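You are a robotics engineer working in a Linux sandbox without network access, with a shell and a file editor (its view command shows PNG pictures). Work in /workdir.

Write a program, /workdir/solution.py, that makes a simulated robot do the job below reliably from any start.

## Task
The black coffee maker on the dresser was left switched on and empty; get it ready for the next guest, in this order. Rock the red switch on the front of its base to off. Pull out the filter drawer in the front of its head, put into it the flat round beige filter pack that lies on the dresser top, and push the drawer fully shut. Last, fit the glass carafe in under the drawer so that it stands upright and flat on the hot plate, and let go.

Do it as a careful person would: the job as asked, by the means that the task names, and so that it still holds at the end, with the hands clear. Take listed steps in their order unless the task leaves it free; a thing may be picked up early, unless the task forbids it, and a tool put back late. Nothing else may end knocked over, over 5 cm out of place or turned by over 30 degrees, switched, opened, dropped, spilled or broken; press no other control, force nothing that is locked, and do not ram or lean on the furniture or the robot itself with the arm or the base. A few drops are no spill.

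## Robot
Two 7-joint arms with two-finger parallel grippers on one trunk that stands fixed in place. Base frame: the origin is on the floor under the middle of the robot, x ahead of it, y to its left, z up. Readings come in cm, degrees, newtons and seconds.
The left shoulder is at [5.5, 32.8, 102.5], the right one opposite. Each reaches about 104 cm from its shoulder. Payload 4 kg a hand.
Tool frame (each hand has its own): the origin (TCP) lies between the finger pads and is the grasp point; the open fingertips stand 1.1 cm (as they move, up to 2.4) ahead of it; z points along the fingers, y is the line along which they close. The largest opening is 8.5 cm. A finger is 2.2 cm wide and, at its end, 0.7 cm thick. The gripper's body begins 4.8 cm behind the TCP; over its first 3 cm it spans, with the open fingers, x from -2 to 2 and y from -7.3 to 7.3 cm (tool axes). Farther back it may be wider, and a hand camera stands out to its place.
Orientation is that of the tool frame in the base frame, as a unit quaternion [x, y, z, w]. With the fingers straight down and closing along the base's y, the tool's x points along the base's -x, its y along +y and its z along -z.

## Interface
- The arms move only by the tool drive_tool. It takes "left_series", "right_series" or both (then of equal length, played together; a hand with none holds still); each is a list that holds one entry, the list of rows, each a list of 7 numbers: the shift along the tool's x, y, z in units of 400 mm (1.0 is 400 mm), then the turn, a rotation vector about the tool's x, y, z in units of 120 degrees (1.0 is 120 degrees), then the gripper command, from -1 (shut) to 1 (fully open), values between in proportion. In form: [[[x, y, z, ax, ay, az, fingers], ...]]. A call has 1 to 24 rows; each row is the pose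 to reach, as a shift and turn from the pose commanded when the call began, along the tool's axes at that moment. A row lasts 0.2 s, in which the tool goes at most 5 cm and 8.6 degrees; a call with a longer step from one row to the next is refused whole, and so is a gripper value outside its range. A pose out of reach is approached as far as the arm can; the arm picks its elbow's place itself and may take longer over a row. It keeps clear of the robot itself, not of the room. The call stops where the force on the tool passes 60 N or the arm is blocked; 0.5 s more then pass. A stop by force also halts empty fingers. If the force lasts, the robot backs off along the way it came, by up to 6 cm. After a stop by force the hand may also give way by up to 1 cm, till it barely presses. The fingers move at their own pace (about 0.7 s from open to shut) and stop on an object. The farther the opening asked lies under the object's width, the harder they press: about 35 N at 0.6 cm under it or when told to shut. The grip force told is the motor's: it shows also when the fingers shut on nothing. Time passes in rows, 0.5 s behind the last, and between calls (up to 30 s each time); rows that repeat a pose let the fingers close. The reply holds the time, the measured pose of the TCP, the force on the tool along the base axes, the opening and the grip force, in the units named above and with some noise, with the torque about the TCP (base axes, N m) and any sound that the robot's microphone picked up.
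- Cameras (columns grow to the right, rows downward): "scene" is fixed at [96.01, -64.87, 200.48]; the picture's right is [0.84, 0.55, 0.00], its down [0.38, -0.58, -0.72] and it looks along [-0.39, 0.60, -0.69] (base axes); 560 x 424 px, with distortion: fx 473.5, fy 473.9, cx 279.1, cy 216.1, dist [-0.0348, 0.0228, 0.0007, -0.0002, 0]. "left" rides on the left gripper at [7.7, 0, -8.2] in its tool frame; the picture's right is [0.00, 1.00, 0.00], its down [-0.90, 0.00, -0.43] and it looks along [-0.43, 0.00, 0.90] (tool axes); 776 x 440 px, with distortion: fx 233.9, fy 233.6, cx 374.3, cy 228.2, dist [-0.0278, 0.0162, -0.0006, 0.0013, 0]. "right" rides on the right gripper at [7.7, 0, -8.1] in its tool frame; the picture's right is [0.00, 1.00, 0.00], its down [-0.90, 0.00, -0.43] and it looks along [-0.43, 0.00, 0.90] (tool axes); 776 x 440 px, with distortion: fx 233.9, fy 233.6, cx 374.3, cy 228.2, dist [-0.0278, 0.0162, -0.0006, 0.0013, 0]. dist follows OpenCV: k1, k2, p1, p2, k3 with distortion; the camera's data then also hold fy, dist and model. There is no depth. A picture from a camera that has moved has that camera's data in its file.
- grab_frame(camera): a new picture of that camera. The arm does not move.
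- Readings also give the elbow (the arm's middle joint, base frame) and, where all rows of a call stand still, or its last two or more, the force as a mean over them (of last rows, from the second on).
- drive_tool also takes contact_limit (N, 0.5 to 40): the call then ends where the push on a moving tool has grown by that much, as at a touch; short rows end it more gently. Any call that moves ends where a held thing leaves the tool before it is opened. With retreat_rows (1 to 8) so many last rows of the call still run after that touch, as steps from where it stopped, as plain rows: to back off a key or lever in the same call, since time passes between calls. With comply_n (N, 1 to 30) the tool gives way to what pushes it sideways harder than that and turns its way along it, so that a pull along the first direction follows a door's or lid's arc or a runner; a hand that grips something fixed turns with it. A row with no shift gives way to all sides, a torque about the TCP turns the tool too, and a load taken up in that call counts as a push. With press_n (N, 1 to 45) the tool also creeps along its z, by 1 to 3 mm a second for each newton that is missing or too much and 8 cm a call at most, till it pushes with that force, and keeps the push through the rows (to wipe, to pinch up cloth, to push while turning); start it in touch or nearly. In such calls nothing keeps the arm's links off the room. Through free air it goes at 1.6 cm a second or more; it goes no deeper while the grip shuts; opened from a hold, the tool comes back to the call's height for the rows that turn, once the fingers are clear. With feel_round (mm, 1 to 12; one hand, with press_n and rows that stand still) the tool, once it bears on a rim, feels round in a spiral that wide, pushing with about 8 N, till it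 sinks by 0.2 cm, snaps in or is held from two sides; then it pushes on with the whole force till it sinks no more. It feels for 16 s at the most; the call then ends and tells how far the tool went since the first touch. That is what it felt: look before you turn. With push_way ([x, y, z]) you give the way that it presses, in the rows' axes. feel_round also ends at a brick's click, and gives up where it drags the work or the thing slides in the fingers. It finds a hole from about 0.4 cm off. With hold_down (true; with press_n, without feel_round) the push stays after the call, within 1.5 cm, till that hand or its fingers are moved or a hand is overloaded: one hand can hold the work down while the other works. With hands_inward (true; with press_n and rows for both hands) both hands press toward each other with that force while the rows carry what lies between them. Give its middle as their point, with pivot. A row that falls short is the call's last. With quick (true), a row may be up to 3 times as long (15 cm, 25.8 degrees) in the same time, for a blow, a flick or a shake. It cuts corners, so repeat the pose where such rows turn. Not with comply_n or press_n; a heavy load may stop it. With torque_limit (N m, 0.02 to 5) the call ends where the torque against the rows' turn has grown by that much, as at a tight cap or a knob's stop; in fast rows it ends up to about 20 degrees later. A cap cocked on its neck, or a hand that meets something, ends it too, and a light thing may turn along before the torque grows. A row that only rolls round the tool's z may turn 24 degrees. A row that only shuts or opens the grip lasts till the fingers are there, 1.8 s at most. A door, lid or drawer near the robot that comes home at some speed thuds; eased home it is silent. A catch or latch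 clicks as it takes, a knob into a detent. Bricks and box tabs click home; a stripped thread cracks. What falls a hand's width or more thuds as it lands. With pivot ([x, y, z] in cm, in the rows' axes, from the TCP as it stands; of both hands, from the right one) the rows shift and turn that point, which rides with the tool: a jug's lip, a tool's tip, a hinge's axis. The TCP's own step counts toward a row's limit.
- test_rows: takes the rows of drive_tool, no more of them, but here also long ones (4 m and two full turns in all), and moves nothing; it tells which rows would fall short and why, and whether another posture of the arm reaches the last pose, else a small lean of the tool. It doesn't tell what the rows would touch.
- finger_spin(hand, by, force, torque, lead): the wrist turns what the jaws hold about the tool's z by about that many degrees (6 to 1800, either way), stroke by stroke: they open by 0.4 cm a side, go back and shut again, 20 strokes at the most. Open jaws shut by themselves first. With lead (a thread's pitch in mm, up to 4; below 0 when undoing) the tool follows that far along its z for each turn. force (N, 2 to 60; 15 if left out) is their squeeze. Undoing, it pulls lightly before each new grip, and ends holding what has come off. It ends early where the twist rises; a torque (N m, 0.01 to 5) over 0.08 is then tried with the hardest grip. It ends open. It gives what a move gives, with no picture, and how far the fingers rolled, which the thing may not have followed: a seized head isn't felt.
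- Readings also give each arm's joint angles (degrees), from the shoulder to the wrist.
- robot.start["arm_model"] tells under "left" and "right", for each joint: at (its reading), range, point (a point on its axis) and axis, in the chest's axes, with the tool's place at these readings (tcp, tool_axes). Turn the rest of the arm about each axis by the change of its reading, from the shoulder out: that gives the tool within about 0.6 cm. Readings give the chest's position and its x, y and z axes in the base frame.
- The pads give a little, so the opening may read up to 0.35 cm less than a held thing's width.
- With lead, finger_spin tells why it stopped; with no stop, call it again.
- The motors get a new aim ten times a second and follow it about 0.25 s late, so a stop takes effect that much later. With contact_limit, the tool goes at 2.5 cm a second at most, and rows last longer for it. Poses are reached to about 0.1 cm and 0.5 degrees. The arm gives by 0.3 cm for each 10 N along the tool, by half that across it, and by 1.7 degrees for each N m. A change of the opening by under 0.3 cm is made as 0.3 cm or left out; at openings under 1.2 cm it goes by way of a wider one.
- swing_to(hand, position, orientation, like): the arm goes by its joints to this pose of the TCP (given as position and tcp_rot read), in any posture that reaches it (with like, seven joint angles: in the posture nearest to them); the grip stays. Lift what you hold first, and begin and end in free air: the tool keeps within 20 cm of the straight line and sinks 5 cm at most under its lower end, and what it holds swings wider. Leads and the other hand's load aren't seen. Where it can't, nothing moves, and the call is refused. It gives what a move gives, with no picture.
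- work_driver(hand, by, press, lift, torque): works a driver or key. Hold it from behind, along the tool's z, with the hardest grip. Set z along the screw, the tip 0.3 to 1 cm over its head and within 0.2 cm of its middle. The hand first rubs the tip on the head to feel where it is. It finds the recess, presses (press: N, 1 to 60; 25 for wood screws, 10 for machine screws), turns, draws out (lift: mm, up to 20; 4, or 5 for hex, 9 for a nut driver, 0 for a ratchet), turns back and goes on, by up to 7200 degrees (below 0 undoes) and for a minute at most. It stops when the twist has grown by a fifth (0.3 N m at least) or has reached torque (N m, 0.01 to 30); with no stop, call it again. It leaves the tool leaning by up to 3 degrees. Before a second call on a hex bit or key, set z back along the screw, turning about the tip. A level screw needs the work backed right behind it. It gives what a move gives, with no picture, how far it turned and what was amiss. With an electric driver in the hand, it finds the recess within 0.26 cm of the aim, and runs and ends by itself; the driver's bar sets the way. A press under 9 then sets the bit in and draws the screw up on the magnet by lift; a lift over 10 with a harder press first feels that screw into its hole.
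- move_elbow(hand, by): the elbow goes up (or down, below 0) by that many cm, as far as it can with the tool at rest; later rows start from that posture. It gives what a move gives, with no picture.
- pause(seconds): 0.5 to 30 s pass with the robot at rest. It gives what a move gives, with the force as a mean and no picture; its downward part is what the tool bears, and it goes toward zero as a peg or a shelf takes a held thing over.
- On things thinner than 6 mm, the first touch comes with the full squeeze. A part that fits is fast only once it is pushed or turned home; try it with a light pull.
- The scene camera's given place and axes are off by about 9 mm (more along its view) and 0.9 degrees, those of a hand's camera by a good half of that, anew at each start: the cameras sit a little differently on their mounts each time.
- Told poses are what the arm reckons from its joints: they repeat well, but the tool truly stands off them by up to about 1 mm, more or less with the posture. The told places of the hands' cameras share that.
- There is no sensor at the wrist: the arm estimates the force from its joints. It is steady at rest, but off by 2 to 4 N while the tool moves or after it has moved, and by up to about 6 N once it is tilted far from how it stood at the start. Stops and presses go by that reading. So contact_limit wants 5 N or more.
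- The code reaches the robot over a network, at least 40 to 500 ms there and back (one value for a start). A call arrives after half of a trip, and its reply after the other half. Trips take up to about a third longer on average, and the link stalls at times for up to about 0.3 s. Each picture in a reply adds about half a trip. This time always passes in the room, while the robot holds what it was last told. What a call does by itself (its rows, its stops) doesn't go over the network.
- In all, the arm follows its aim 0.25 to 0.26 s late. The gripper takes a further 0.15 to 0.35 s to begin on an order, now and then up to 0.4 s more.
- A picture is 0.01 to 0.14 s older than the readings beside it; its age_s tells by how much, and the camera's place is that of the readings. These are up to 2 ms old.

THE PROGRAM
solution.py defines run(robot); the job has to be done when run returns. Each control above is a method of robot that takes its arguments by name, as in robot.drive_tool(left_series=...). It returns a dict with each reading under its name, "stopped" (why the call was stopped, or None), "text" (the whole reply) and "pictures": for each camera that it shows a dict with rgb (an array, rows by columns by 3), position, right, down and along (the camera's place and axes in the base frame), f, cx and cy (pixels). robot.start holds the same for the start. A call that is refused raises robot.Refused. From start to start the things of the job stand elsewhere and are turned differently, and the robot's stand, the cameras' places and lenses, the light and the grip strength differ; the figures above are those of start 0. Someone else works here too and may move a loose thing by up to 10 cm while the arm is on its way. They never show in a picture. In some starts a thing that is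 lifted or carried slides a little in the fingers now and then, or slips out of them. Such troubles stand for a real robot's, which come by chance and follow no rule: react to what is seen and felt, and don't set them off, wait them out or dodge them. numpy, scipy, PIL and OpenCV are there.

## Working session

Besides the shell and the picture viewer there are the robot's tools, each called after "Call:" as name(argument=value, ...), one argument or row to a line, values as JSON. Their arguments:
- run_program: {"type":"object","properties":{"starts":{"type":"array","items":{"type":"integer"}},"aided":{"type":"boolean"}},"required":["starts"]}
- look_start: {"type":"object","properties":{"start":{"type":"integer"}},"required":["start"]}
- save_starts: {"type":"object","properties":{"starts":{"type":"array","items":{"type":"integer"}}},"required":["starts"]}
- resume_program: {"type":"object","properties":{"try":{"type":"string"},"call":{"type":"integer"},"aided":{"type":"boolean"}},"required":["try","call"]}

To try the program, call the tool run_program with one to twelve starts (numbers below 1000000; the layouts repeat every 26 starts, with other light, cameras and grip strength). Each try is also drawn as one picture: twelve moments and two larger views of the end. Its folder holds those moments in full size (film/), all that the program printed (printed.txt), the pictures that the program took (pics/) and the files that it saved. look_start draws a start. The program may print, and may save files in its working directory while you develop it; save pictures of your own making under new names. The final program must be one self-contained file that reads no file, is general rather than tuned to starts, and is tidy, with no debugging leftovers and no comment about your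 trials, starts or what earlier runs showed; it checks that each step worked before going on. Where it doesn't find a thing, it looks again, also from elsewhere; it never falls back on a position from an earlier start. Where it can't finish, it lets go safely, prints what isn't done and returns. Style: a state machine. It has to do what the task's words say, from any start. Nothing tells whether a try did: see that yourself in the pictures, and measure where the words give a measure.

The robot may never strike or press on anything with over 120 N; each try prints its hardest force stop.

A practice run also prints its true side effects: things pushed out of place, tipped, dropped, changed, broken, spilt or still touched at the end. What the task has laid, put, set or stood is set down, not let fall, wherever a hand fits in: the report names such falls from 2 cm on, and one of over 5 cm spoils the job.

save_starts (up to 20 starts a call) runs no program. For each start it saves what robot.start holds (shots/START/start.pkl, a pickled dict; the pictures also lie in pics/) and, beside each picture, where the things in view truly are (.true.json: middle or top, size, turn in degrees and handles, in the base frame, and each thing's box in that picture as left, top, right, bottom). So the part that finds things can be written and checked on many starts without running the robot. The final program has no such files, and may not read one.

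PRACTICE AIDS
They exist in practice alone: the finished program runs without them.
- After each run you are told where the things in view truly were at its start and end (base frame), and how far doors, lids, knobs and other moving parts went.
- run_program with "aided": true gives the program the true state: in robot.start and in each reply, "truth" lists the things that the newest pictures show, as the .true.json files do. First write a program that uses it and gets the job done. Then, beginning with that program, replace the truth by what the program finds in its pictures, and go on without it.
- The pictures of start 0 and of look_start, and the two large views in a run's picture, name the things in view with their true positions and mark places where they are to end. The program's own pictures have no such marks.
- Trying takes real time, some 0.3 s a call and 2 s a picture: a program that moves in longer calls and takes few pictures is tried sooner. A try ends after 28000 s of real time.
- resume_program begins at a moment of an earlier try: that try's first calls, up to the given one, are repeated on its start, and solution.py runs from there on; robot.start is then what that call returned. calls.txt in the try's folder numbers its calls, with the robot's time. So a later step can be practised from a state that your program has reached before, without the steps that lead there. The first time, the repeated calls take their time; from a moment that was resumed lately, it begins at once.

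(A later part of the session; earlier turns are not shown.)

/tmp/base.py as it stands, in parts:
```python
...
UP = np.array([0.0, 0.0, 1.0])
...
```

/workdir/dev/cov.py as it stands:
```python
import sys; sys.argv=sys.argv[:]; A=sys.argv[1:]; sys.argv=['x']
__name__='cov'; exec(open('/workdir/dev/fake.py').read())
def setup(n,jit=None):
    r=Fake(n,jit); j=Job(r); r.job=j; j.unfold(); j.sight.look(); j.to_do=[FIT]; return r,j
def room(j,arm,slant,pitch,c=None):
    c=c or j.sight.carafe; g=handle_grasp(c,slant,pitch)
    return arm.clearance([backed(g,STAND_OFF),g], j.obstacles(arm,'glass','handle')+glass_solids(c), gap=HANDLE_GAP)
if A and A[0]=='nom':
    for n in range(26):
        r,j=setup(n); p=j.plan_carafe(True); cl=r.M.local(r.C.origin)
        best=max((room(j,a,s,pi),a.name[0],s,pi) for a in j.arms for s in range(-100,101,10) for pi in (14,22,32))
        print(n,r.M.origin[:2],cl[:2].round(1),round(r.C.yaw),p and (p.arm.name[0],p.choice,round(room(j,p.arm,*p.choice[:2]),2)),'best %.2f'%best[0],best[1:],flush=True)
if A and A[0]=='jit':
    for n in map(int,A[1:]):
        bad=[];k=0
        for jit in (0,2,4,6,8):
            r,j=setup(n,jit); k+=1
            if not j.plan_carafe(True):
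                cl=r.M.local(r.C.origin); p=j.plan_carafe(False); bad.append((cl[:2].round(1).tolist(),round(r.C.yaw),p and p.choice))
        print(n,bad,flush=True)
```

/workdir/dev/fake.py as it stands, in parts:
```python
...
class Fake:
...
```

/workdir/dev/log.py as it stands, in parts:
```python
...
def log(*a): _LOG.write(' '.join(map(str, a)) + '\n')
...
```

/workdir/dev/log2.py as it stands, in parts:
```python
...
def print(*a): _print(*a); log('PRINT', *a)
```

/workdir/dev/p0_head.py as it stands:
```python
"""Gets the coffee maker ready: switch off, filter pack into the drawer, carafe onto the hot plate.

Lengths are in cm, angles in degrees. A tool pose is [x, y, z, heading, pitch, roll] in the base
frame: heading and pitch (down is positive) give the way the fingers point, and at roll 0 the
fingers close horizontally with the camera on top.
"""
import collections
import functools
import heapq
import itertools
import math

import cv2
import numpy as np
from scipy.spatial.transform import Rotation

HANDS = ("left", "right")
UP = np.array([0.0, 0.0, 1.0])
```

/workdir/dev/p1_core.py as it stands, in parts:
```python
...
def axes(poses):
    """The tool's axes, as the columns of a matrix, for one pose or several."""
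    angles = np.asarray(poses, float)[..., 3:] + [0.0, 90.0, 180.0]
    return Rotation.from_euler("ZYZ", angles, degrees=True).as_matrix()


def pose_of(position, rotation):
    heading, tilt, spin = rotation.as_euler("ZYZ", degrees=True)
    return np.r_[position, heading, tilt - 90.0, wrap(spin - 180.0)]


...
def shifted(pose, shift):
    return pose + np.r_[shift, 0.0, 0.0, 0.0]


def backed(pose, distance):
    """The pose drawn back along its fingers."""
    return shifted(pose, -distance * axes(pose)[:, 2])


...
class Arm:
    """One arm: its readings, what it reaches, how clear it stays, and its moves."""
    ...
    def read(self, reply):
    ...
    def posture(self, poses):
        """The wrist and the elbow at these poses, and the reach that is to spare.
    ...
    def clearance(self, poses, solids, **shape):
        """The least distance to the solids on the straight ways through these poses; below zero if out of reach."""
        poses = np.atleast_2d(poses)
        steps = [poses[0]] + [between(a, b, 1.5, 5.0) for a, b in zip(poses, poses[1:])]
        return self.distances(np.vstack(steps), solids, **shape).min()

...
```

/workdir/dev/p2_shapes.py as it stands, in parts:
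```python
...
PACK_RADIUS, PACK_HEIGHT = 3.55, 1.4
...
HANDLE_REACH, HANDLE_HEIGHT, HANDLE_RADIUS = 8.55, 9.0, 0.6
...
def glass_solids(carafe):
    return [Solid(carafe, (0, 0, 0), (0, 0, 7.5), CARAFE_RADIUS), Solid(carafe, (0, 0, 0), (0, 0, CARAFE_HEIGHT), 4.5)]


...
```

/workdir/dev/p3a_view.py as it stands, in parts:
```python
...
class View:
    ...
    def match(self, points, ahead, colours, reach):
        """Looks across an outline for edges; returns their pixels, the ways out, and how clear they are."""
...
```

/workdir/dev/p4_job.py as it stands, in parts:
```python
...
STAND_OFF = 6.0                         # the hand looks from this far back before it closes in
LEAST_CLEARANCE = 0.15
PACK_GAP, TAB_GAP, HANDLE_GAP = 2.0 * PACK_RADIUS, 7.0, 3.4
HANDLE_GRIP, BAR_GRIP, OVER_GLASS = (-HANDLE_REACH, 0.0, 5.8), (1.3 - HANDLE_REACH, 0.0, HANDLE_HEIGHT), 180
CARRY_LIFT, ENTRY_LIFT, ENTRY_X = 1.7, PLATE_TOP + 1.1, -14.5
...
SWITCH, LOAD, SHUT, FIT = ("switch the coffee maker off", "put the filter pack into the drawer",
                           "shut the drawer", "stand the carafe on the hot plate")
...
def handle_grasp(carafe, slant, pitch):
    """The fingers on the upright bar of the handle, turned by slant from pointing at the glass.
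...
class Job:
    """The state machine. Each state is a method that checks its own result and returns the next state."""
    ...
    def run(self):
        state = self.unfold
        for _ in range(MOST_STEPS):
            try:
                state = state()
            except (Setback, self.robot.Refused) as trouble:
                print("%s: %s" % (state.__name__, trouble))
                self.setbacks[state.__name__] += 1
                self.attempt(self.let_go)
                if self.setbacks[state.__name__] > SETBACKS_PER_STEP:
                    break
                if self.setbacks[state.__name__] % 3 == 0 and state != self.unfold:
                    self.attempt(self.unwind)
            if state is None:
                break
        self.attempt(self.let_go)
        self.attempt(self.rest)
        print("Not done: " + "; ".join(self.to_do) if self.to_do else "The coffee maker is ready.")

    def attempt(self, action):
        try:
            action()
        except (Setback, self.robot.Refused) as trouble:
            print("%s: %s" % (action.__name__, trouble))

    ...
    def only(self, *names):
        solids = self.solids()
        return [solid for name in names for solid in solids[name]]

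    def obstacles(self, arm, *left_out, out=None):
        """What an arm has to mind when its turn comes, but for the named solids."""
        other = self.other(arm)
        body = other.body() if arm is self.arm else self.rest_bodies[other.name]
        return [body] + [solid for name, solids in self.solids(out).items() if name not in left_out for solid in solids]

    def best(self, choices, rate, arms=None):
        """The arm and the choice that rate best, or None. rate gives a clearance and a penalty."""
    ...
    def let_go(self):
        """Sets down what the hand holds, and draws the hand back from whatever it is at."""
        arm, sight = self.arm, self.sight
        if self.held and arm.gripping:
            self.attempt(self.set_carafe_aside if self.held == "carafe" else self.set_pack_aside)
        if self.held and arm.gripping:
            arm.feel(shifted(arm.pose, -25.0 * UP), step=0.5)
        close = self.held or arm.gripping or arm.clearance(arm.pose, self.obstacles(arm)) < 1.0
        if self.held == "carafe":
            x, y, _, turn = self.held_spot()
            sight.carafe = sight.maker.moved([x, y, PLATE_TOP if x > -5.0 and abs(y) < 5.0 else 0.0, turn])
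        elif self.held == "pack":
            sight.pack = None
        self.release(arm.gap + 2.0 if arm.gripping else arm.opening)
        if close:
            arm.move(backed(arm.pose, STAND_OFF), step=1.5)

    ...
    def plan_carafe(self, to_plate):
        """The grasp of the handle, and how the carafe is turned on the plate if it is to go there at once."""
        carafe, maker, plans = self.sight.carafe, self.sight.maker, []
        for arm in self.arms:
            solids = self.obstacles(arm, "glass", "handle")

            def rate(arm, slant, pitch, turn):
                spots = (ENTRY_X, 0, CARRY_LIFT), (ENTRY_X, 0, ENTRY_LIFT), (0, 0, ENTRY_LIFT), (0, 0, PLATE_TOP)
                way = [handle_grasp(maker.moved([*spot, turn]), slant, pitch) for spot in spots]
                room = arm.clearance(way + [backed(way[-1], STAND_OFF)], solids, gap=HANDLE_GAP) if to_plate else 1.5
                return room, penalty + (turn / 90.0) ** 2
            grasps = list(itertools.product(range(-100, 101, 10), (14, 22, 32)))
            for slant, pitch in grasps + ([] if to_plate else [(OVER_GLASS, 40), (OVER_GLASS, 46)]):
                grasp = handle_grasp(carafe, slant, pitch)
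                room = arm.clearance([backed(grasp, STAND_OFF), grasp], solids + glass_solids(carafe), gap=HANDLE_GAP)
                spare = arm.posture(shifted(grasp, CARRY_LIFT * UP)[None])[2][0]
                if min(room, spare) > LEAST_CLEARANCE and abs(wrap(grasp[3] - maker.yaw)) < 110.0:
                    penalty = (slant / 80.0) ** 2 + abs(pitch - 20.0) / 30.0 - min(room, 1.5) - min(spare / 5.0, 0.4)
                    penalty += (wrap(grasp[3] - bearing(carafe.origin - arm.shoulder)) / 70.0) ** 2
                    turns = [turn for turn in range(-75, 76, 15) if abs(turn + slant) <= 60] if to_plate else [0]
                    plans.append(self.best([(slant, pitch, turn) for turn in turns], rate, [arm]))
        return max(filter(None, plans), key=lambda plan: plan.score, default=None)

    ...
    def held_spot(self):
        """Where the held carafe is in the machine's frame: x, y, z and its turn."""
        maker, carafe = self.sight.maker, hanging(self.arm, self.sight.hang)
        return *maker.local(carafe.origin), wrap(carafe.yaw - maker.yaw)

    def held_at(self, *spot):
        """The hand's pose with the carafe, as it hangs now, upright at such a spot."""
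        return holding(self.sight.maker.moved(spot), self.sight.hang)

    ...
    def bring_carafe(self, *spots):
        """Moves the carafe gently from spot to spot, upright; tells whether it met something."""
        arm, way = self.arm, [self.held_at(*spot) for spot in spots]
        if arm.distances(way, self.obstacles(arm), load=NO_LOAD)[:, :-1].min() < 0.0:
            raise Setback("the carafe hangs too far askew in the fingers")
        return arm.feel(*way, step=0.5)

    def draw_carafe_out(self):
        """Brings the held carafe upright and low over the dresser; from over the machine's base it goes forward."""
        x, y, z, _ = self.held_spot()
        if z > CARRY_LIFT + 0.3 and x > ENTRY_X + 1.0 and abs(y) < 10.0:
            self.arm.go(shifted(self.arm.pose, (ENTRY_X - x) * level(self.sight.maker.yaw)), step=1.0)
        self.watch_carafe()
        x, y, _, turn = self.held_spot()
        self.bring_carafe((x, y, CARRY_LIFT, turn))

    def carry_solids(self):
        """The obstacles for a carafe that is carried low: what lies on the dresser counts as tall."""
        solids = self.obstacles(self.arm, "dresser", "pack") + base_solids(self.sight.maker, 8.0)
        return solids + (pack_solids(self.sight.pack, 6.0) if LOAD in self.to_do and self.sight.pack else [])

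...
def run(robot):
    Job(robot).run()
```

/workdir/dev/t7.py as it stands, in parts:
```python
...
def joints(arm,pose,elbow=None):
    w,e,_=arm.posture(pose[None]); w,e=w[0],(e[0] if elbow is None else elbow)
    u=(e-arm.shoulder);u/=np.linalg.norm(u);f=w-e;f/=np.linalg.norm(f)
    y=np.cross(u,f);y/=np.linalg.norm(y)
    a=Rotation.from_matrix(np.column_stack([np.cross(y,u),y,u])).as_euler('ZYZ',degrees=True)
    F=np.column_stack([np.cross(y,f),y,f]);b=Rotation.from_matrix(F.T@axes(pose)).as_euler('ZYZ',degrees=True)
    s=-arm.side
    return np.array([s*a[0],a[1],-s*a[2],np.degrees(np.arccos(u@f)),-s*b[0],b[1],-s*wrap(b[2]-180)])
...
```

```bash
cd /workdir && python - <<'E'
p='dev/p4_job.py'; s=open(p).read()
def rep(a,b):
    global s
    assert s.count(a)==1,(s.count(a),a); s=s.replace(a,b)
rep("PACK_GAP, TAB_GAP, HANDLE_GAP = 2.0 * PACK_RADIUS, 7.0, 3.4","PACK_GAP, TAB_GAP, HANDLE_GAP = 2.0 * PACK_RADIUS, 7.0, 2.7")
rep("""                    self.attempt(self.unwind)
""","""                    self.attempt(self.unwind)
                self.attempt(self.look)
""")
rep("""            grasps = list(itertools.product(range(-100, 101, 10), (14, 22, 32)))
            for slant, pitch in grasps + ([] if to_plate else [(OVER_GLASS, 40), (OVER_GLASS, 46)]):
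                grasp = handle_grasp(carafe, slant, pitch)
                room = arm.clearance([backed(grasp, STAND_OFF), grasp], solids + glass_solids(carafe), gap=HANDLE_GAP)
                spare = arm.posture(shifted(grasp, CARRY_LIFT * UP)[None])[2][0]
""","""            grasps = list(itertools.product([*range(-90, 91, 10), -85, -75, 75, 85], (14, 22, 32)))
            for slant, pitch in grasps + ([] if to_plate else [(OVER_GLASS, 40), (OVER_GLASS, 46)]):
                grasp = handle_grasp(carafe, slant, pitch)
                lifted = shifted(grasp, CARRY_LIFT * UP)
                room = min(arm.clearance([backed(grasp, STAND_OFF), grasp], solids + glass, gap=HANDLE_GAP),
                           arm.clearance(lifted, solids, gap=2.0 * HANDLE_RADIUS))
                spare = arm.posture(lifted[None])[2][0]
""")
rep("""            solids = self.obstacles(arm, "glass", "handle")

            def rate(arm, slant, pitch, turn):""","""            solids, glass = self.obstacles(arm, "glass", "handle"), self.only("glass")

            def rate(arm, slant, pitch, turn):""")
rep('''        """Brings the held carafe upright and low over the dresser; from over the machine's base it goes forward."""''',
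    '''        """Brings the held carafe upright, low over the dresser and away from the machine."""''')
rep("""        x, y, _, turn = self.held_spot()
        self.bring_carafe((x, y, CARRY_LIFT, turn))
""","""        (x, y, _, turn), solids = self.held_spot(), self.carry_solids()

        def rate(arm, ahead, aside):
            pose = self.held_at(x + ahead, y + aside, CARRY_LIFT, turn)
            return arm.clearance(pose, solids), math.hypot(ahead, aside) / 4.0
        plan = self.best(list(itertools.product((0.0, -2.0, 2.0), repeat=2)), rate, [self.arm])
        ahead, aside = plan.choice if plan else (0.0, 0.0)
        self.bring_carafe((x + ahead, y + aside, CARRY_LIFT, turn))
""")
open(p,'w').write(s)
E
export OMP_NUM_THREADS=1; python dev/cov.py nom | cut -c1-120; (python dev/fake.py - 0 1 2 3 4 5 6 7 8 9 10 11 12 > /tmp/c1.txt &  python dev/fake.py - 13 14 15 16 17 18 19 20 21 22 23 24 25 > /tmp/c2.txt; wait); cat /tmp/c1.txt /tmp/c2.txt
```

```text
0 [82.8  1.5] [ -1.9 -25.8] 51 ('r', (-20, 22, 0), np.float64(1.65)) best 2.34 ('r', 0, 14)
1 [82.8  1.5] [ -6.  -26.9] 1 ('l', (-20, 22, 0), np.float64(1.65)) best 2.34 ('r', 0, 14)
2 [77.8  6.5] [  2.  -24.6] -31 ('l', (0, 22, 0), np.float64(2.31)) best 2.34 ('r', 0, 14)
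3 [72.8  1.5] [  4.9 -18.4] -83 ('r', (85, 14, -30), np.float64(0.62)) best 0.43 ('r', 80, 14)
4 [72.8  6.5] [ -1.7 -32.1] 78 ('r', (-20, 22, 0), np.float64(1.65)) best 2.34 ('r', 0, 14)
5 [82.8 11.5] [-21.2 -21.9] -123 ('l', (30, 22, 0), np.float64(1.37)) best 1.40 ('l', 30, 14)
6 [82.8  1.5] [-19.7 -10. ] 109 ('r', (-30, 22, 15), np.float64(1.37)) best 1.69 ('r', -20, 14)
7 [77.8  6.5] [-15.1 -24.8] -105 ('l', (30, 22, 0), np.float64(1.37)) best 1.40 ('l', 30, 14)
8 [77.8  1.5] [-17.4 -18.9] -53 ('l', (10, 22, 0), np.float64(1.97)) best 2.34 ('l', 0, 14)
9 [72.8 11.5] [-21.7 -10.7] 97 ('r', (-20, 22, 0), np.float64(1.65)) best 2.34 ('r', 0, 14)
10 [72.8  1.5] [ -4.  -21.5] 148 ('r', (-80, 22, 60), np.float64(0.87)) best 0.87 ('r', -80, 14)
11 [72.8 11.5] [-16.1 -22.2] 57 ('r', (-20, 22, 0), np.float64(1.65)) best 2.34 ('r', 0, 14)
12 [77.8 11.5] [-12.  -27.7] 45 ('r', (-10, 22, 0), np.float64(1.97)) best 2.34 ('r', 0, 14)
13 [77.8  6.5] [-17.5 -20.3] 40 ('r', (-10, 22, 0), np.float64(1.97)) best 2.34 ('r', 0, 14)
14 [77.8  1.5] [-14.9 -21.2] -27 ('l', (-10, 22, 0), np.float64(1.97)) best 2.34 ('r', 0, 14)
15 [82.8  6.5] [-22.3 -24.8] -93 ('l', (20, 22, 0), np.float64(1.65)) best 2.34 ('l', 0, 14)
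16 [72.8  6.5] [-14.5 -28.1] 37 ('r', (-10, 22, 0), np.float64(1.97)) best 2.34 ('r', 0, 14)
17 [77.8 11.5] [-21.3 -20.6] 113 ('r', (-30, 22, 15), np.float64(1.37)) best 2.00 ('r', -10, 14)
18 [77.8 11.5] [ -7.2 -33.8] 25 ('r', (-10, 22, 0), np.float64(1.97)) best 2.34 ('r', 0, 14)
19 [77.8  1.5] [-21.9 -15.2] -157 ('l', (70, 22, -45), np.float64(0.82)) best 0.87 ('l', 80, 14)
20 [77.8  6.5] [-20.3 -23.9] -77 ('l', (20, 22, 0), np.float64(1.65)) best 2.34 ('l', 0, 14)
21 [72.8  6.5] [ -9.9 -33.2] -71 ('l', (10, 22, 0), np.float64(1.97)) best 2.34 ('l', 0, 14)
22 [ 63.1 -54. ] [-14.8 -25. ] -33 ('l', (-30, 14, 0), np.float64(1.4)) best 1.65 ('l', -20, 22)
23 [77.8 11.5] [-18.7 -36. ] -127 ('l', (40, 22, -15), np.float64(1.14)) best 1.17 ('l', 40, 14)
24 [82.8  6.5] [ -0.9 -30.7] -122 ('l', (80, 14, -45), np.float64(0.87)) best 0.87 ('l', 80, 14)
25 [82.8  1.5] [ -1.9 -32.1] 94 ('r', (-40, 14, 15), np.float64(1.17)) best 1.17 ('r', -40, 14)
0 [-14.   6.] [ -2. -26.] 51 call3 Sl0 Dl Pl-20/30 Pl-20/30 E-45/38 Dl calr3 Cr31/22 s-20 y0 | 37 looks 107s 4s 
1 [-17.   9.] [ -6. -27.] 1 call3 Sl0 Dl Pl-20/30 Pl-20/30 E-45/38 Dl Cl-19/22 s-20 y0 | 34 looks 95s 4s 
2 [-18.   7.] [  2. -25.] -31 call3 Sl0 Dl Pl-20/30 Pl-20/30 E-45/46 Dl Cl-31/22 s0 y0 | 34 looks 95s 4s 
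3 [-19.  10.] [  5. -18.] -83 call3 Sl0 Dl Pl-20/30 Pl-20/30 E-45/50 Dl calr3 Cr2/14 s85 OOR[ -36    3  -67  101  175   -6 -171] OOR[ -36    3  -67  101  175   -6 -171] OOR[ -58   -1  -86  101  175   -9 -175] OOR[ -58   -1  -86  101  175   -9 -175] OOR[-123   -1 -149   99  175  -10 -175] OOR[-123   -1 -149   99  175  -10 -175] OOR[-115   -1 -139   98  175  -12 -175] OOR[-122   -1 -143   97  175  -14 -175] OOR[-122   -1 -143   97  175  -14 -175] OOR[-109   -2 -125   95  175  -17 -175] OOR[-109   -2 -125   95  175  -17 -175] OOR[-107   -3 -118   92  175  -21 -175] OOR[-107   -3 -118   92  175  -21 -175] OOR[ -83   -3  -94   89  175  -25 -175] OOR[ -68  -34  -67   88  144  -38 -175] y-30 | 41 looks 116s 3s review: the right hand did not get there: out of reach / review: the right hand did not get there: out of reach / review: the right hand did not get there: out of reach / unwind: the right hand did not get there: out of reach / review: the right hand did not g
4 [-17.   8.] [ -2. -32.] 78 call3 Sl0 Dl Pl-20/30 Pl-20/30 E-45/51 Dl calr3 Cr58/22 s-20 y0 | 37 looks 111s 3s 
5 [-18.   4.] [-21. -22.] -123 call3 Sl0 Dl Pl-20/30 Pl-20/30 E-45/40 Dl Cl-93/22 s30 y0 | 33 looks 100s 3s 
6 [-16.   5.] [-20. -10.] 109 call3 Sl-40 Dl Pl-20/30 Pl-20/30 E-45/38 Dl calr3 Cr79/22 s-30 y14 | 37 looks 116s 4s 
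7 [-18.  10.] [-15. -25.] -105 call3 Sl0 Dl Pl-20/30 Pl-20/30 E-45/46 Dl Cl-75/22 s30 y0 | 34 looks 99s 3s 
8 [-14.   4.] [-17. -19.] -53 call3 Sl0 Dl Pl-30/30 Pl-30/30 E-45/44 Dl Cl-43/22 s10 y0 | 34 looks 94s 4s 
9 [-13.   3.] [-22. -11.] 97 call3 Sl-30 Pl-20/30 Pl-20/30 Dl Pl-10/30 Pl-10/30 E-45/51 Dl calr3 Cr77/22 s-20 y0 | 41 looks 131s 5s 
10 [-14.  10.] [ -4. -21.] 148 call3 Sl0 Dl Pl-20/30 Pl-20/30 E-45/50 Dl calr3 Cr68/22 s-80 y59 | 36 looks 111s 3s 
11 [-17.  10.] [-16. -22.] 57 call3 Sl0 Dl Pl-10/30 Pl-10/30 E-45/51 Dl calr3 Cr37/22 s-20 y0 | 37 looks 107s 4s 
12 [-18.  11.] [-12. -28.] 45 call3 Sl0 Dl Pl-10/30 Pl-10/30 E-45/47 Dl calr3 Cr35/22 s-10 y0 | 37 looks 106s 4s 
13 [-18.   7.] [-18. -20.] 40 call3 Sl0 Dl Pl-20/30 Pl-20/30 E-45/46 Dl calr3 Cr30/22 s-10 y0 | 37 looks 106s 4s 
14 [-15.   3.] [-15. -21.] -27 call3 Sl0 Dl Pl-30/30 Pl-30/30 E-45/44 Dl Cl-37/22 s-10 y0 | 34 looks 93s 4s 
15 [-16.   5.] [-22. -25.] -93 call3 Sl0 Dl Pl-20/30 Pl-20/30 E-45/39 Dl Cl-73/22 s20 y0 | 34 looks 96s 4s 
16 [-14.   9.] [-15. -28.] 37 call3 Sl0 Dl Pl-20/30 Pl-20/30 E-45/51 Dl calr3 Cr27/22 s-10 y0 | 37 looks 106s 4s 
17 [-15.   9.] [-21. -21.] 113 call3 Sl0 Dl Pl-10/30 Pl-10/30 E-45/47 Dl calr3 Cr83/22 s-30 y15 | 37 looks 110s 3s 
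18 [-17.  11.] [ -7. -34.] 25 call3 Sl0 Dl Pl-10/30 Pl-10/30 E-45/47 Dl calr3 Cr15/22 s-10 y0 | 37 looks 107s 4s 
19 [-15.   4.] [-22. -15.] -157 call3 Sl-10 Dl Pl-30/30 Pl-30/30 E-45/44 Dl Cl-87/22 s70 y-44 | 33 looks 100s 3s 
20 [-14.   6.] [-20. -24.] -77 call3 Sl0 Dl Pl-20/30 Pl-20/30 E-45/46 Dl Cl-57/22 s20 y0 | 34 looks 97s 4s 
21 [-12.  12.] [-10. -33.] -71 call3 Sl0 Dl Pl-10/30 Pl-10/30 E-45/51 Dl Cl-61/22 s10 y0 | 34 looks 97s 4s 
22 [-14.  11.] [-15. -25.] 12 calr3 Sr-45 Dr Pr-15/30 Pr-15/30 E0/51 Dr Cr-13/32 s20 y0 | 32 looks 94s 3s 
23 [-12.  10.] [-19. -36.] -127 call3 Sl0 Dl Pl-10/30 Pl-10/30 E-45/47 Dl Cl-87/22 s40 y-14 | 34 looks 99s 3s 
24 [-14.   8.] [ -1. -31.] -122 call3 Sl0 Dl Pl-20/30 Pl-20/30 E-45/39 Dl Cl-42/14 s80 y-45 | 33 looks 99s 3s 
25 [-13.  10.] [ -2. -32.] 94 call3 Sl0 Dl Pl-20/30 Pl-20/30 E-45/38 Dl calr3 Cr54/14 s-40 y15 | 36 looks 112s 3s 
```

```bash
cd /workdir && export OMP_NUM_THREADS=1; python - <<'E'
import sys; sys.argv=['x']
exec(open('/workdir/dev/cov.py').read())
import inspect
r=Fake(3); j=Job(r); r.job=j
_r=Arm.read
def rd(self,rep):
    _r(self,rep)
    if self.name=='right' and j.to_do in ([FIT],[]) and n[0]<62:
        n[0]+=1
        p=pose_of(self.position,self.rotation); w,e,sp=self.posture(p[None]); f=axes(p)[:,2]
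        if n[0]>17: print([x.function for x in inspect.stack(0)[2:8] if x.function not in('go','move','drive')][:2],p.round().tolist(),self.joints.round().astype(int).tolist(),self.elbow.round().tolist(),e[0].round().tolist(),'bend',round(np.degrees(np.arccos((w[0]-e[0])@f/self.fore))))
n=[0];Arm.read=rd
import io,contextlib
j.run()
E
(Q=1 python dev/fake.py - 0 1 2 4 5 6 7 8 9 10 11 12 > /tmp/c1.txt &  Q=1 python dev/fake.py - 13 14 15 16 17 18 19 20 21 22 23 24 25 > /tmp/c2.txt; wait); cat /tmp/c1.txt /tmp/c2.txt
```

```text
['close_in', 'take_carafe'] [72.0, -9.0, 122.0, 2.0, 14.0, 0.0] [-10, 40, -75, 92, 119, 66, -96] [32.0, -39.0, 135.0] [29.0, -37.0, 137.0] bend 61
['take_carafe', 'fit_carafe'] [76.0, -8.0, 121.0, 2.0, 14.0, 0.0] [-9, 43, -73, 88, 121, 64, -94] [34.0, -38.0, 133.0] [31.0, -36.0, 136.0] bend 58
['grip', 'take_carafe'] [76.0, -8.0, 121.0, 2.0, 14.0, 0.0] [-9, 43, -73, 88, 121, 64, -94] [34.0, -38.0, 133.0] [31.0, -36.0, 136.0] bend 58
['take_carafe', 'fit_carafe'] [76.0, -8.0, 123.0, 2.0, 14.0, 0.0] [-9, 42, -74, 86, 119, 63, -91] [33.0, -38.0, 134.0] [30.0, -36.0, 136.0] bend 57
['feel', 'bring_carafe'] [76.0, -8.0, 123.0, 2.0, 14.0, -0.0] [-9, 42, -74, 86, 119, 63, -91] [33.0, -38.0, 134.0] [30.0, -36.0, 136.0] bend 57
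['follow', 'carry'] [76.0, -8.0, 123.0, 2.0, 14.0, -0.0] [-6, 37, -65, 86, 115, 57, -95] [31.0, -37.0, 136.0] [30.0, -36.0, 136.0] bend 57
['follow', 'carry'] [73.0, -11.0, 123.0, 8.0, 14.0, -0.0] [-18, 33, -70, 95, 116, 48, -98] [27.0, -41.0, 138.0] [28.0, -42.0, 137.0] bend 51
['follow', 'carry'] [69.0, -13.0, 123.0, 14.0, 14.0, -0.0] [-31, 29, -76, 102, 120, 37, -101] [23.0, -44.0, 140.0] [25.0, -46.0, 137.0] bend 44
['follow', 'carry'] [61.0, -9.0, 123.0, 13.0, 14.0, -0.0] [-30, 20, -81, 111, 115, 44, -108] [18.0, -41.0, 142.0] [24.0, -45.0, 138.0] bend 59
['follow', 'carry'] [61.0, -9.0, 123.0, 13.0, 14.0, -0.0] [-30, 33, -94, 111, 117, 59, -100] [25.0, -45.0, 138.0] [24.0, -45.0, 138.0] bend 59
['follow', 'carry'] [53.0, -5.0, 123.0, 12.0, 14.0, -0.0] [-24, 24, -97, 116, 109, 68, -107] [21.0, -41.0, 141.0] [23.0, -41.0, 140.0] bend 74
['follow', 'carry'] [53.0, -3.0, 123.0, 21.0, 14.0, -0.0] [-29, 28, -102, 117, 113, 61, -103] [22.0, -44.0, 140.0] [24.0, -44.0, 139.0] bend 65
['follow', 'carry'] [52.0, -1.0, 123.0, 29.0, 14.0, -0.0] [-32, 33, -106, 118, 116, 55, -98] [24.0, -46.0, 138.0] [24.0, -46.0, 138.0] bend 55
['follow', 'carry'] [51.0, 1.0, 123.0, 38.0, 14.0, 0.0] [-34, 38, -108, 117, 118, 48, -92] [26.0, -48.0, 136.0] [24.0, -48.0, 137.0] bend 44
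['follow', 'carry'] [51.0, 3.0, 123.0, 46.0, 14.0, 0.0] [-35, 43, -108, 116, 117, 39, -84] [28.0, -50.0, 134.0] [24.0, -49.0, 137.0] bend 32
['follow', 'carry'] [51.0, 3.0, 123.0, 46.0, 14.0, 0.0] [-38, 36, -104, 116, 120, 31, -91] [24.0, -49.0, 137.0] [24.0, -49.0, 137.0] bend 32
['follow', 'carry'] [50.0, 5.0, 123.0, 55.0, 14.0, -0.0] [-38, 39, -101, 113, 117, 20, -83] [26.0, -50.0, 136.0] [25.0, -49.0, 136.0] bend 19
['feel', 'bring_carafe'] [54.0, 5.0, 125.0, 55.0, 14.0, -0.0] [-37, 33, -92, 105, 106, 8, -74] [23.0, -47.0, 138.0] [25.0, -49.0, 136.0] bend 14
['feel', 'bring_carafe'] [57.0, 5.0, 125.0, 55.0, 14.0, -0.0] [-32, 27, -78, 101, 100, -3, -71] [21.0, -44.0, 140.0] [26.0, -48.0, 136.0] bend 11
['feel', 'bring_carafe'] [61.0, 5.0, 125.0, 55.0, 14.0, -0.0] [-24, 26, -64, 95, 107, -11, -79] [22.0, -41.0, 140.0] [27.0, -46.0, 136.0] bend 8
['feel', 'bring_carafe'] [65.0, 5.0, 125.0, 55.0, 14.0, -0.0] [-17, 28, -54, 88, 114, -15, -86] [24.0, -39.0, 140.0] [29.0, -45.0, 135.0] bend 8
['feel', 'bring_carafe'] [65.0, 5.0, 123.0, 55.0, 14.0, -0.0] [-19, 30, -58, 90, 111, -12, -82] [25.0, -41.0, 139.0] [29.0, -45.0, 135.0] bend 6
['grip', 'release'] [65.0, 5.0, 123.0, 55.0, 14.0, -0.0] [-19, 30, -58, 90, 111, -12, -82] [25.0, -41.0, 139.0] [29.0, -45.0, 135.0] bend 6
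['set_carafe_down', 'fit_carafe'] [61.0, 0.0, 125.0, 55.0, 14.0, -0.0] [-31, 25, -63, 96, 108, -19, -80] [20.0, -43.0, 141.0] [25.0, -49.0, 136.0] bend 8
['follow', 'travel'] [61.0, 0.0, 125.0, 55.0, 14.0, -0.0] [-37, 37, -84, 96, 182, -7, -144] [25.0, -49.0, 137.0] [25.0, -49.0, 136.0] bend 8
['follow', 'travel'] [60.0, 0.0, 126.0, 47.0, 16.0, -0.0] [-37, 24, -78, 99, 172, -3, -148] [19.0, -44.0, 141.0] [24.0, -49.0, 137.0] bend 17
['follow', 'travel'] [60.0, 0.0, 126.0, 47.0, 16.0, -0.0] [-38, 27, -82, 99, 233, -4, -206] [20.0, -45.0, 140.0] [24.0, -49.0, 137.0] bend 17
['follow', 'travel'] [58.0, 1.0, 127.0, 39.0, 17.0, 0.0] [-30, 11, -66, 100, 172, -3, -161] [12.0, -38.0, 144.0] [24.0, -47.0, 137.0] bend 32
['follow', 'travel'] [58.0, 1.0, 127.0, 39.0, 17.0, 0.0] [-34, 13, -72, 100, 228, -4, -215] [13.0, -39.0, 144.0] [24.0, -47.0, 137.0] bend 32
['follow', 'travel'] [57.0, 1.0, 128.0, 31.0, 19.0, 0.0] [-36, 3, -67, 101, 175, -6, -171] [7.0, -35.0, 145.0] [24.0, -45.0, 138.0] bend 47
review: the right hand did not get there: out of reach
['grip', 'release'] [57.0, 1.0, 128.0, 31.0, 19.0, 0.0] [-36, 3, -67, 101, 175, -6, -171] [7.0, -35.0, 145.0] [24.0, -45.0, 138.0] bend 47
['follow', 'travel'] [57.0, 1.0, 128.0, 31.0, 19.0, 0.0] [-42, 5, -74, 101, 194, -6, -189] [7.0, -36.0, 144.0] [24.0, -45.0, 138.0] bend 47
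['follow', 'travel'] [56.0, 1.0, 128.0, 27.0, 20.0, 0.0] [-58, -1, -86, 101, 175, -9, -175] [4.0, -33.0, 145.0] [24.0, -44.0, 139.0] bend 54
review: the right hand did not get there: out of reach
['grip', 'release'] [56.0, 1.0, 128.0, 27.0, 20.0, 0.0] [-58, -1, -86, 101, 175, -9, -175] [4.0, -33.0, 145.0] [24.0, -44.0, 139.0] bend 54
['follow', 'travel'] [55.0, 1.0, 129.0, 24.0, 20.0, 0.0] [-123, -1, -149, 99, 175, -10, -175] [5.0, -31.0, 145.0] [24.0, -42.0, 139.0] bend 60
review: the right hand did not get there: out of reach
['grip', 'release'] [55.0, 1.0, 129.0, 24.0, 20.0, 0.0] [-123, -1, -149, 99, 175, -10, -175] [5.0, -31.0, 145.0] [24.0, -42.0, 139.0] bend 60
['follow', 'travel'] [55.0, -1.0, 130.0, 23.0, 21.0, 0.0] [-115, -1, -139, 98, 175, -12, -175] [5.0, -32.0, 145.0] [23.0, -44.0, 139.0] bend 61
unwind: the right hand did not get there: out of reach
['follow', 'travel'] [54.0, -1.0, 130.0, 19.0, 21.0, 0.0] [-122, -1, -143, 97, 175, -14, -175] [5.0, -31.0, 145.0] [23.0, -42.0, 140.0] bend 67
review: the right hand did not get there: out of reach
['grip', 'release'] [54.0, -1.0, 130.0, 19.0, 21.0, 0.0] [-122, -1, -143, 97, 175, -14, -175] [5.0, -31.0, 145.0] [23.0, -42.0, 140.0] bend 67
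['follow', 'travel'] [53.0, -0.0, 131.0, 13.0, 23.0, 0.0] [-109, -2, -125, 95, 175, -17, -175] [5.0, -31.0, 145.0] [23.0, -38.0, 140.0] bend 77
review: the right hand did not get there: out of reach
['grip', 'release'] [53.0, -0.0, 131.0, 13.0, 23.0, 0.0] [-109, -2, -125, 95, 175, -17, -175] [5.0, -31.0, 145.0] [23.0, -38.0, 140.0] bend 77
['follow', 'travel'] [52.0, 1.0, 131.0, 6.0, 24.0, 0.0] [-107, -3, -118, 92, 175, -21, -175] [5.0, -30.0, 144.0] [23.0, -34.0, 141.0] bend 85
review: the right hand did not get there: out of reach
['grip', 'release'] [52.0, 1.0, 131.0, 6.0, 24.0, 0.0] [-107, -3, -118, 92, 175, -21, -175] [5.0, -30.0, 144.0] [23.0, -34.0, 141.0] bend 85
['follow', 'travel'] [51.0, -2.0, 133.0, 7.0, 24.0, 0.0] [-83, -3, -94, 89, 175, -25, -175] [4.0, -30.0, 144.0] [22.0, -37.0, 141.0] bend 85
unwind: the right hand did not get there: out of reach
['follow', 'travel'] [51.0, -0.0, 132.0, 3.0, 24.0, 0.0] [-68, -34, -67, 88, 144, -38, -175] [-4.0, -11.0, 137.0] [22.0, -33.0, 141.0] bend 89
review: the right hand did not get there: out of reach
The coffee maker is ready.
0 q1 -96 53 q2 14 q3 -156 -50 q5 111 q6 10 103 q7 103 ez 128 ey 13 calls 153 21 14 16  []
1 q1 -89 42 q2 16 q3 -156 -44 q5 108 q6 41 101 q7 92 ez 131 ey 14 calls 128 14 14 13  []
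2 q1 -89 50 q2 15 q3 -156 -58 q5 115 q6 37 108 q7 100 ez 134 ey 14 calls 136 21 15 14  []
4 q1 -94 49 q2 16 q3 -156 -56 q5 111 q6 9 115 q7 108 ez 127 ey 12 calls 172 32 15 23  []
5 q1 -89 38 q2 18 q3 -157 -57 q5 111 q6 10 105 q7 103 ez 127 ey 19 calls 149 22 14 26  []
6 q1 -96 52 q2 17 q3 -156 -50 q5 108 q6 9 101 q7 98 ez 129 ey 13 calls 179 29 16 23  []
7 q1 -89 50 q2 15 q3 -155 -51 q5 110 q6 10 109 q7 106 ez 131 ey 14 calls 148 23 14 22  []
8 q1 -89 41 q2 15 q3 -156 -62 q5 112 q6 34 106 q7 102 ez 134 ey 20 calls 131 15 14 14  []
9 q1 -98 55 q2 11 q3 -157 -51 q5 111 q6 9 114 q7 102 ez 127 ey 6 calls 212 38 27 22  []
10 q1 -89 52 q2 13 q3 -157 -58 q5 109 q6 10 112 q7 105 ez 126 ey 17 calls 168 27 14 23  []
11 q1 -99 55 q2 11 q3 -157 -52 q5 112 q6 16 115 q7 102 ez 125 ey 6 calls 167 31 16 17  []
12 q1 -101 43 q2 10 q3 -157 -56 q5 111 q6 5 107 q7 98 ez 126 ey 13 calls 164 31 17 15  []
13 q1 -97 50 q2 15 q3 -156 -57 q5 111 q6 32 108 q7 100 ez 127 ey 14 calls 154 23 14 14  []
14 q1 -89 41 q2 17 q3 -156 -64 q5 112 q6 32 106 q7 95 ez 134 ey 20 calls 128 15 14 13  []
15 q1 -89 29 q2 15 q3 -155 -56 q5 114 q6 11 97 q7 101 ez 132 ey 24 calls 145 24 15 21  []
16 q1 -110 49 q2 15 q3 -157 -56 q5 111 q6 21 113 q7 104 ez 124 ey 17 calls 156 25 14 14  []
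17 q1 -101 45 q2 10 q3 -157 -51 q5 112 q6 10 107 q7 97 ez 129 ey 12 calls 176 34 17 22  []
18 q1 -102 43 q2 13 q3 -157 -55 q5 111 q6 34 107 q7 99 ez 129 ey 13 calls 160 27 16 14  []
19 q1 -89 41 q2 17 q3 -156 -58 q5 110 q6 11 106 q7 104 ez 129 ey 20 calls 145 19 14 24  []
20 q1 -89 50 q2 15 q3 -156 -58 q5 113 q6 10 108 q7 105 ez 134 ey 14 calls 143 22 16 18  []
21 q1 -89 49 q2 16 q3 -156 -56 q5 111 q6 14 113 q7 107 ez 134 ey 17 calls 141 21 15 19  []
22 q1 -156 -52 q2 12 q3 -160 -102 q5 109 q6 51 110 q7 101 ez 122 ey 41 calls 141 27 14 16  []
23 q1 -89 36 q2 14 q3 -156 -58 q5 111 q6 11 107 q7 107 ez 127 ey 22 calls 151 26 17 24  []
24 q1 -89 29 q2 14 q3 -155 -30 q5 125 q6 -103 97 q7 174 ez 124 ey 19 calls 143 22 14 19  []
25 q1 -96 53 q2 17 q3 -156 -50 q5 150 q6 -77 109 q7 110 ez 124 ey 13 calls 156 17 14 19  []
```

```bash
cd /workdir && python - <<'E'
import glob,re,numpy as np
for f in sorted(glob.glob('/workdir/runs/0[23]*/log.txt')):
    R=[]
    for l in open(f):
        m=re.match(r'([lr]) +([\d.]+) (\S+) +\[(.*?)\].* q\[(.*?)\]',l)
        if m and float(m[2])>12: R.append((m[1],m[3],np.array(m[4].split(','),float),np.array(m[5].split(','),float)))
    if not R: continue
    Q=np.array([r[3] for r in R]); i=Q[:,5].argmin()
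    if Q[i,5]<25: print(f[14:26],R[i][0],R[i][1],R[i][2].round().tolist(),Q[i].astype(int).tolist(),'q5max',abs(Q[:,4]).max(),'q7max',abs(Q[:,6]).max(), 'last',Q[-1].astype(int).tolist())
E
```

```text
020_start24/ l carry<fit_carafe [61.0, 12.0, 123.0, 35.0, 14.0, 0.0] [24, 34, -46, 80, -83, -102, 72] q5max 120.0 q7max 174.0 last [-83, 37, -154, 74, -114, -84, 150]
020_start6/l r carry<fit_carafe [61.0, -7.0, 123.0, 32.0, 22.0, 0.0] [-43, 16, -77, 103, 60, 8, -46] q5max 112.0 q7max 98.0 last [-84, 37, -154, 75, 66, 84, -30]
020_start7/l l carry<fit_carafe [61.0, -6.0, 123.0, -47.0, 22.0, -0.0] [-18, 24, -64, 93, 33, 9, -12] q5max 111.0 q7max 106.0 last [-81, 37, -154, 73, 67, 86, -30]
020_start9/l r carry<fit_carafe [51.0, -3.0, 123.0, 48.0, 22.0, 0.0] [-62, 23, -104, 110, 30, 9, -8] q5max 110.0 q7max 100.0 last [-85, 36, -153, 74, 64, 83, -30]
022_start0/l r carry<fit_carafe [67.0, -22.0, 123.0, 12.0, 22.0, 1.0] [-43, 12, -61, 102, 76, 9, -68] q5max 110.0 q7max 103.0 last [-84, 37, -154, 74, 66, 84, -31]
022_start6/l r carry<fit_carafe [62.0, -7.0, 123.0, 33.0, 22.0, 1.0] [-41, 17, -74, 102, 54, 8, -40] q5max 111.0 q7max 97.0 last [-83, 37, -154, 75, 66, 84, -31]
023_start22/ r carry<set_carafe_aside [38.0, -60.0, 123.0, -17.0, 22.0, 1.0] [-157, 41, -130, 120, 25, 21, 5] q5max 104.0 q7max 113.0 last [-82, 38, -154, 75, 67, 85, -30]
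023_start28/ l carry<fit_carafe [63.0, -3.0, 123.0, -34.0, 22.0, -0.0] [-18, 26, -71, 94, 86, 23, -67] q5max 109.0 q7max 100.0 last [-83, 37, -154, 74, 66, 85, -31]
023_start37/ r carry<fit_carafe [51.0, -13.0, 123.0, 28.0, 22.0, 1.0] [-94, 22, -131, 118, 73, 18, -61] q5max 108.0 q7max 102.0 last [-84, 36, -153, 74, 64, 83, -30]
026_start10/ r carry<fit_carafe [53.0, -5.0, 123.0, -20.0, 18.0, 3.0] [23, 30, -63, 89, -85, -103, 69] q5max 161.0 q7max 164.0 last [89, -36, 23, 76, -119, -83, 150]
026_start24/ l carry<fit_carafe [61.0, 12.0, 123.0, 35.0, 15.0, -1.0] [23, 35, -49, 79, -83, -104, 72] q5max 119.0 q7max 173.0 last [-84, 37, -154, 75, -114, -84, 149]
026_start30/ r carry<fit_carafe [57.0, -19.0, 124.0, 21.0, 21.0, 1.0] [-93, 17, -116, 113, 56, 9, -44] q5max 112.0 q7max 109.0 last [-84, 36, -154, 74, 64, 83, -30]
026_start38/ r carry<fit_carafe [57.0, -15.0, 123.0, 26.0, 22.0, 1.0] [-89, 12, -112, 113, 33, 4, -22] q5max 111.0 q7max 99.0 last [-84, 36, -154, 75, 66, 84, -31]
026_start9/l r carry<fit_carafe [51.0, -2.0, 123.0, 48.0, 22.0, 1.0] [-61, 22, -103, 110, 23, 9, -1] q5max 110.0 q7max 102.0 last [-84, 37, -154, 74, 65, 84, -30]
030_start30/ r carry<fit_carafe [57.0, -19.0, 124.0, 21.0, 22.0, 1.0] [-91, 18, -116, 112, 60, 12, -47] q5max 110.0 q7max 108.0 last [-82, 37, -154, 74, 66, 85, -31]
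030_start38/ r carry<fit_carafe [57.0, -15.0, 123.0, 25.0, 22.0, 0.0] [-88, 13, -113, 112, 42, 6, -31] q5max 110.0 q7max 98.0 last [-80, 37, -154, 74, 68, 87, -32]
030_start41/ l carry<fit_carafe [60.0, -4.0, 123.0, -45.0, 22.0, -0.0] [-23, 24, -70, 95, 50, 11, -29] q5max 113.0 q7max 102.0 last [-84, 36, -154, 74, 65, 84, -30]
030_start45/ l carry<fit_carafe [61.0, -3.0, 123.0, -42.0, 22.0, -3.0] [-23, 22, -69, 96, 56, 12, -39] q5max 111.0 q7max 106.0 last [-85, 36, -153, 74, 63, 82, -30]
030_start47/ l carry<fit_carafe [58.0, -14.0, 123.0, -51.0, 22.0, -0.0] [0, 24, -53, 88, 42, 10, -24] q5max 111.0 q7max 107.0 last [-84, 37, -154, 74, 65, 84, -31]
030_start49/ l carry<fit_carafe [60.0, -9.0, 123.0, -51.0, 22.0, -2.0] [-13, 26, -61, 90, 23, 11, -2] q5max 110.0 q7max 108.0 last [-84, 36, -154, 74, 65, 84, -30]
030_start51/ r carry<fit_carafe [59.0, -0.0, 123.0, -27.0, 14.0, 1.0] [38, 40, -45, 70, -80, -104, 75] q5max 116.0 q7max 150.0 last [-84, 37, -154, 74, -116, -83, 150]
```

```bash
cd /workdir && export OMP_NUM_THREADS=1; for f in 026_start24 030_start51 026_start10; do echo $f; grep -E "^[lr] " runs/$f/log.txt | awk '{print}' | python -c "
import sys,re
R=[]
for l in sys.stdin:
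    m=re.match(r'([lr]) +([\d.]+) (\S+) +\[(.*?)\].* q\[(.*?)\] e\[(.*?)\]',l)
    R.append((m[1],m[2],m[3],[round(float(x)) for x in m[4].split(',')],eval(m[5]),m[6]))
i=next(k for k,r in enumerate(R) if r[4][5]<0)
for r in R[i-5:i+14]: print(*r)
"; done
```

```text
026_start24
l 186.1 mind_elbow<travel [68, 16, 136, -38, 28, 0] (-42, 34, -92, 62, 32, 51, 6) 22, 49, 138
l 187.4 travel<look_from [68, 18, 137, -45, 30, 0] (-38, 38, -94, 52, 30, 63, 16) 25, 50, 136
l 190.2 grip<travel [68, 18, 137, -45, 30, 0] (-38, 38, -94, 52, 30, 63, 16) 25, 50, 136
l 191.7 travel<close_in [69, 10, 132, -44, 25, 0] (-36, 38, -88, 68, 33, 41, 8) 26, 49, 136
l 193.2 travel<close_in [71, 3, 127, -43, 20, 0] (-28, 36, -75, 79, 37, 20, -3) 27, 45, 137
l 194.8 travel<close_in [72, -4, 122, -41, 14, 0] (-6, 31, -44, 84, 37, -3, -15) 27, 36, 139
l 200.2 mind_elbow<travel [72, -4, 122, -41, 14, 0] (-15, 40, -67, 84, -73, -12, 108) 31, 41, 135
l 201.5 travel<close_in [77, -8, 122, -41, 14, 0] (-6, 45, -62, 72, -91, -14, 128) 35, 37, 132
l 202.8 travel<close_in [81, -12, 122, -41, 14, 0] (2, 54, -68, 56, -99, -21, 147) 40, 33, 127
l 204.5 mind_elbow<travel [81, -12, 122, -41, 14, 0] (5, 50, -55, 57, -116, -14, 154) 38, 31, 130
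l 206.4 close_in<take_carafe [83, -14, 122, -41, 14, 0] (8, 55, -58, 49, -116, -18, 159) 40, 29, 127
l 208.8 take_carafe<fit_carafe [86, -16, 121, -41, 14, 0] (12, 60, -62, 39, -117, -22, 168) 42, 26, 124
l 210.5 grip<take_carafe [86, -16, 121, -42, 14, -1] (12, 61, -63, 38, -118, -22, 168) 42, 26, 124
l 212.2 take_carafe<fit_carafe [86, -16, 123, -41, 14, 0] (13, 60, -65, 35, -118, -26, 172) 42, 26, 124
l 213.8 feel<bring_carafe [86, -16, 122, -42, 15, -1] (13, 61, -67, 33, -119, -28, 173) 42, 25, 123
l 215.8 carry<fit_carafe [80, -13, 122, -33, 15, -1] (20, 41, -25, 60, -116, -11, 130) 32, 24, 135
l 217.9 mind_elbow<carry [80, -13, 122, -33, 15, -2] (9, 48, -54, 60, -88, -24, 120) 36, 29, 131
l 219.6 carry<fit_carafe [74, -10, 123, -25, 15, -1] (10, 37, -48, 76, -73, -32, 91) 31, 29, 136
l 221.3 carry<fit_carafe [68, -7, 122, -17, 15, -1] (13, 30, -48, 86, -72, -45, 80) 26, 29, 139
030_start51
r 228.2 take_carafe<fit_carafe [81, -40, 123, 54, 14, 0] (-40, 61, -57, 29, -22, 74, 73) 34, -57, 124
r 229.8 feel<bring_carafe [81, -40, 123, 55, 15, 2] (-38, 61, -56, 25, -22, 76, 70) 34, -56, 123
r 231.5 carry<fit_carafe [78, -37, 123, 46, 15, 2] (-50, 50, -61, 60, -28, 48, 74) 26, -58, 130
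r 232.9 carry<fit_carafe [75, -33, 123, 37, 15, 1] (-56, 41, -67, 80, -34, 28, 76) 20, -56, 134
r 234.3 carry<fit_carafe [72, -29, 123, 28, 15, 1] (-60, 35, -74, 95, -41, 8, 75) 17, -54, 138
r 235.8 carry<fit_carafe [69, -25, 123, 19, 15, 1] (-59, 27, -80, 104, -46, -10, 70) 15, -50, 140
r 237.6 mind_elbow<carry [69, -25, 123, 19, 15, 1] (-60, 37, -91, 105, -64, -21, 96) 17, -55, 137
r 239.0 carry<fit_carafe [66, -22, 123, 9, 15, 1] (-52, 31, -93, 110, -62, -40, 82) 18, -50, 139
r 240.4 carry<fit_carafe [63, -18, 123, 0, 14, 1] (-36, 24, -86, 110, -69, -56, 74) 18, -44, 141
r 241.7 mind_elbow<carry [63, -18, 123, 0, 14, 1] (-36, 31, -93, 110, -67, -65, 78) 23, -46, 139
r 243.1 carry<fit_carafe [60, -14, 123, -9, 14, 2] (-14, 28, -82, 106, -74, -81, 72) 24, -39, 140
r 244.8 carry<fit_carafe [58, -10, 123, -18, 14, 1] (7, 31, -72, 97, -77, -99, 70) 27, -31, 139
r 246.2 carry<fit_carafe [58, -5, 123, -23, 14, 1] (24, 34, -58, 85, -79, -102, 72) 28, -24, 137
r 247.7 carry<fit_carafe [59, 0, 123, -27, 14, 1] (38, 40, -45, 70, -80, -104, 75) 27, -17, 135
r 251.2 feel<bring_carafe [62, 0, 125, -27, 10, 2] (38, 41, -42, 66, -76, -101, 78) 28, -17, 135
r 254.3 feel<bring_carafe [66, 0, 125, -27, 10, 2] (37, 43, -41, 61, -75, -98, 81) 29, -16, 133
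r 257.4 feel<bring_carafe [69, 0, 125, -27, 10, 2] (36, 46, -39, 55, -73, -94, 84) 31, -16, 132
r 260.6 feel<bring_carafe [73, 0, 125, -27, 10, 2] (36, 50, -38, 47, -72, -90, 88) 32, -15, 130
r 262.6 feel<bring_carafe [73, 0, 124, -27, 10, 2] (36, 50, -38, 49, -72, -90, 86) 32, -15, 130
026_start10
r 235.9 carry<fit_carafe [68, -21, 123, 52, 18, 3] (-52, 36, -67, 84, -36, 37, 76) 20, -53, 137
r 237.3 carry<fit_carafe [64, -18, 123, 45, 18, 3] (-60, 29, -76, 97, -44, 22, 77) 15, -51, 140
r 239.6 mind_elbow<carry [64, -18, 123, 45, 18, 3] (-61, 38, -88, 97, -8, 17, 46) 17, -56, 136
r 241.0 carry<fit_carafe [60, -15, 123, 37, 18, 3] (-67, 26, -93, 108, -14, 4, 39) 12, -50, 140
r 245.1 mind_elbow<carry [61, -15, 123, 37, 18, 3] (-63, 38, -103, 108, 79, 16, -47) 16, -56, 136
r 246.5 carry<fit_carafe [59, -14, 123, 28, 18, 3] (-75, 8, -93, 112, 71, -7, -62) 6, -38, 144
r 247.6 mind_elbow<carry [59, -14, 123, 27, 18, 3] (-74, 9, -94, 112, 67, -6, -58) 6, -39, 144
r 253.3 carry<fit_carafe [58, -12, 123, 18, 18, 3] (-83, 4, -110, 114, -66, -11, 64) 5, -36, 144
r 255.8 mind_elbow<carry [58, -12, 123, 18, 18, 3] (-47, 33, -108, 114, -73, -51, 88) 20, -50, 138
r 257.0 carry<fit_carafe [57, -10, 123, 8, 18, 3] (-35, 24, -98, 112, -78, -60, 79) 18, -43, 141
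r 258.2 mind_elbow<carry [57, -10, 123, 8, 18, 3] (-32, 29, -102, 112, -75, -67, 80) 22, -45, 140
r 259.4 carry<fit_carafe [56, -9, 123, -1, 18, 3] (-14, 24, -87, 106, -81, -77, 74) 22, -38, 141
r 260.6 carry<fit_carafe [54, -7, 123, -10, 18, 3] (6, 26, -74, 99, -83, -92, 71) 24, -32, 140
r 261.7 carry<fit_carafe [53, -5, 123, -20, 18, 3] (23, 30, -63, 89, -85, -103, 69) 25, -26, 139
r 265.2 feel<bring_carafe [56, -5, 125, -20, 18, 3] (22, 29, -58, 85, -85, -97, 74) 25, -26, 140
r 268.0 feel<bring_carafe [60, -5, 125, -20, 18, 3] (22, 31, -56, 81, -83, -94, 77) 26, -26, 139
r 271.1 feel<bring_carafe [64, -5, 125, -20, 18, 3] (20, 34, -56, 76, -81, -92, 80) 28, -26, 138
r 274.1 feel<bring_carafe [68, -5, 125, -20, 18, 3] (20, 37, -54, 71, -79, -88, 83) 30, -25, 136
r 276.1 feel<bring_carafe [68, -5, 124, -18, 18, 4] (19, 37, -54, 74, -78, -86, 80) 30, -26, 137
```

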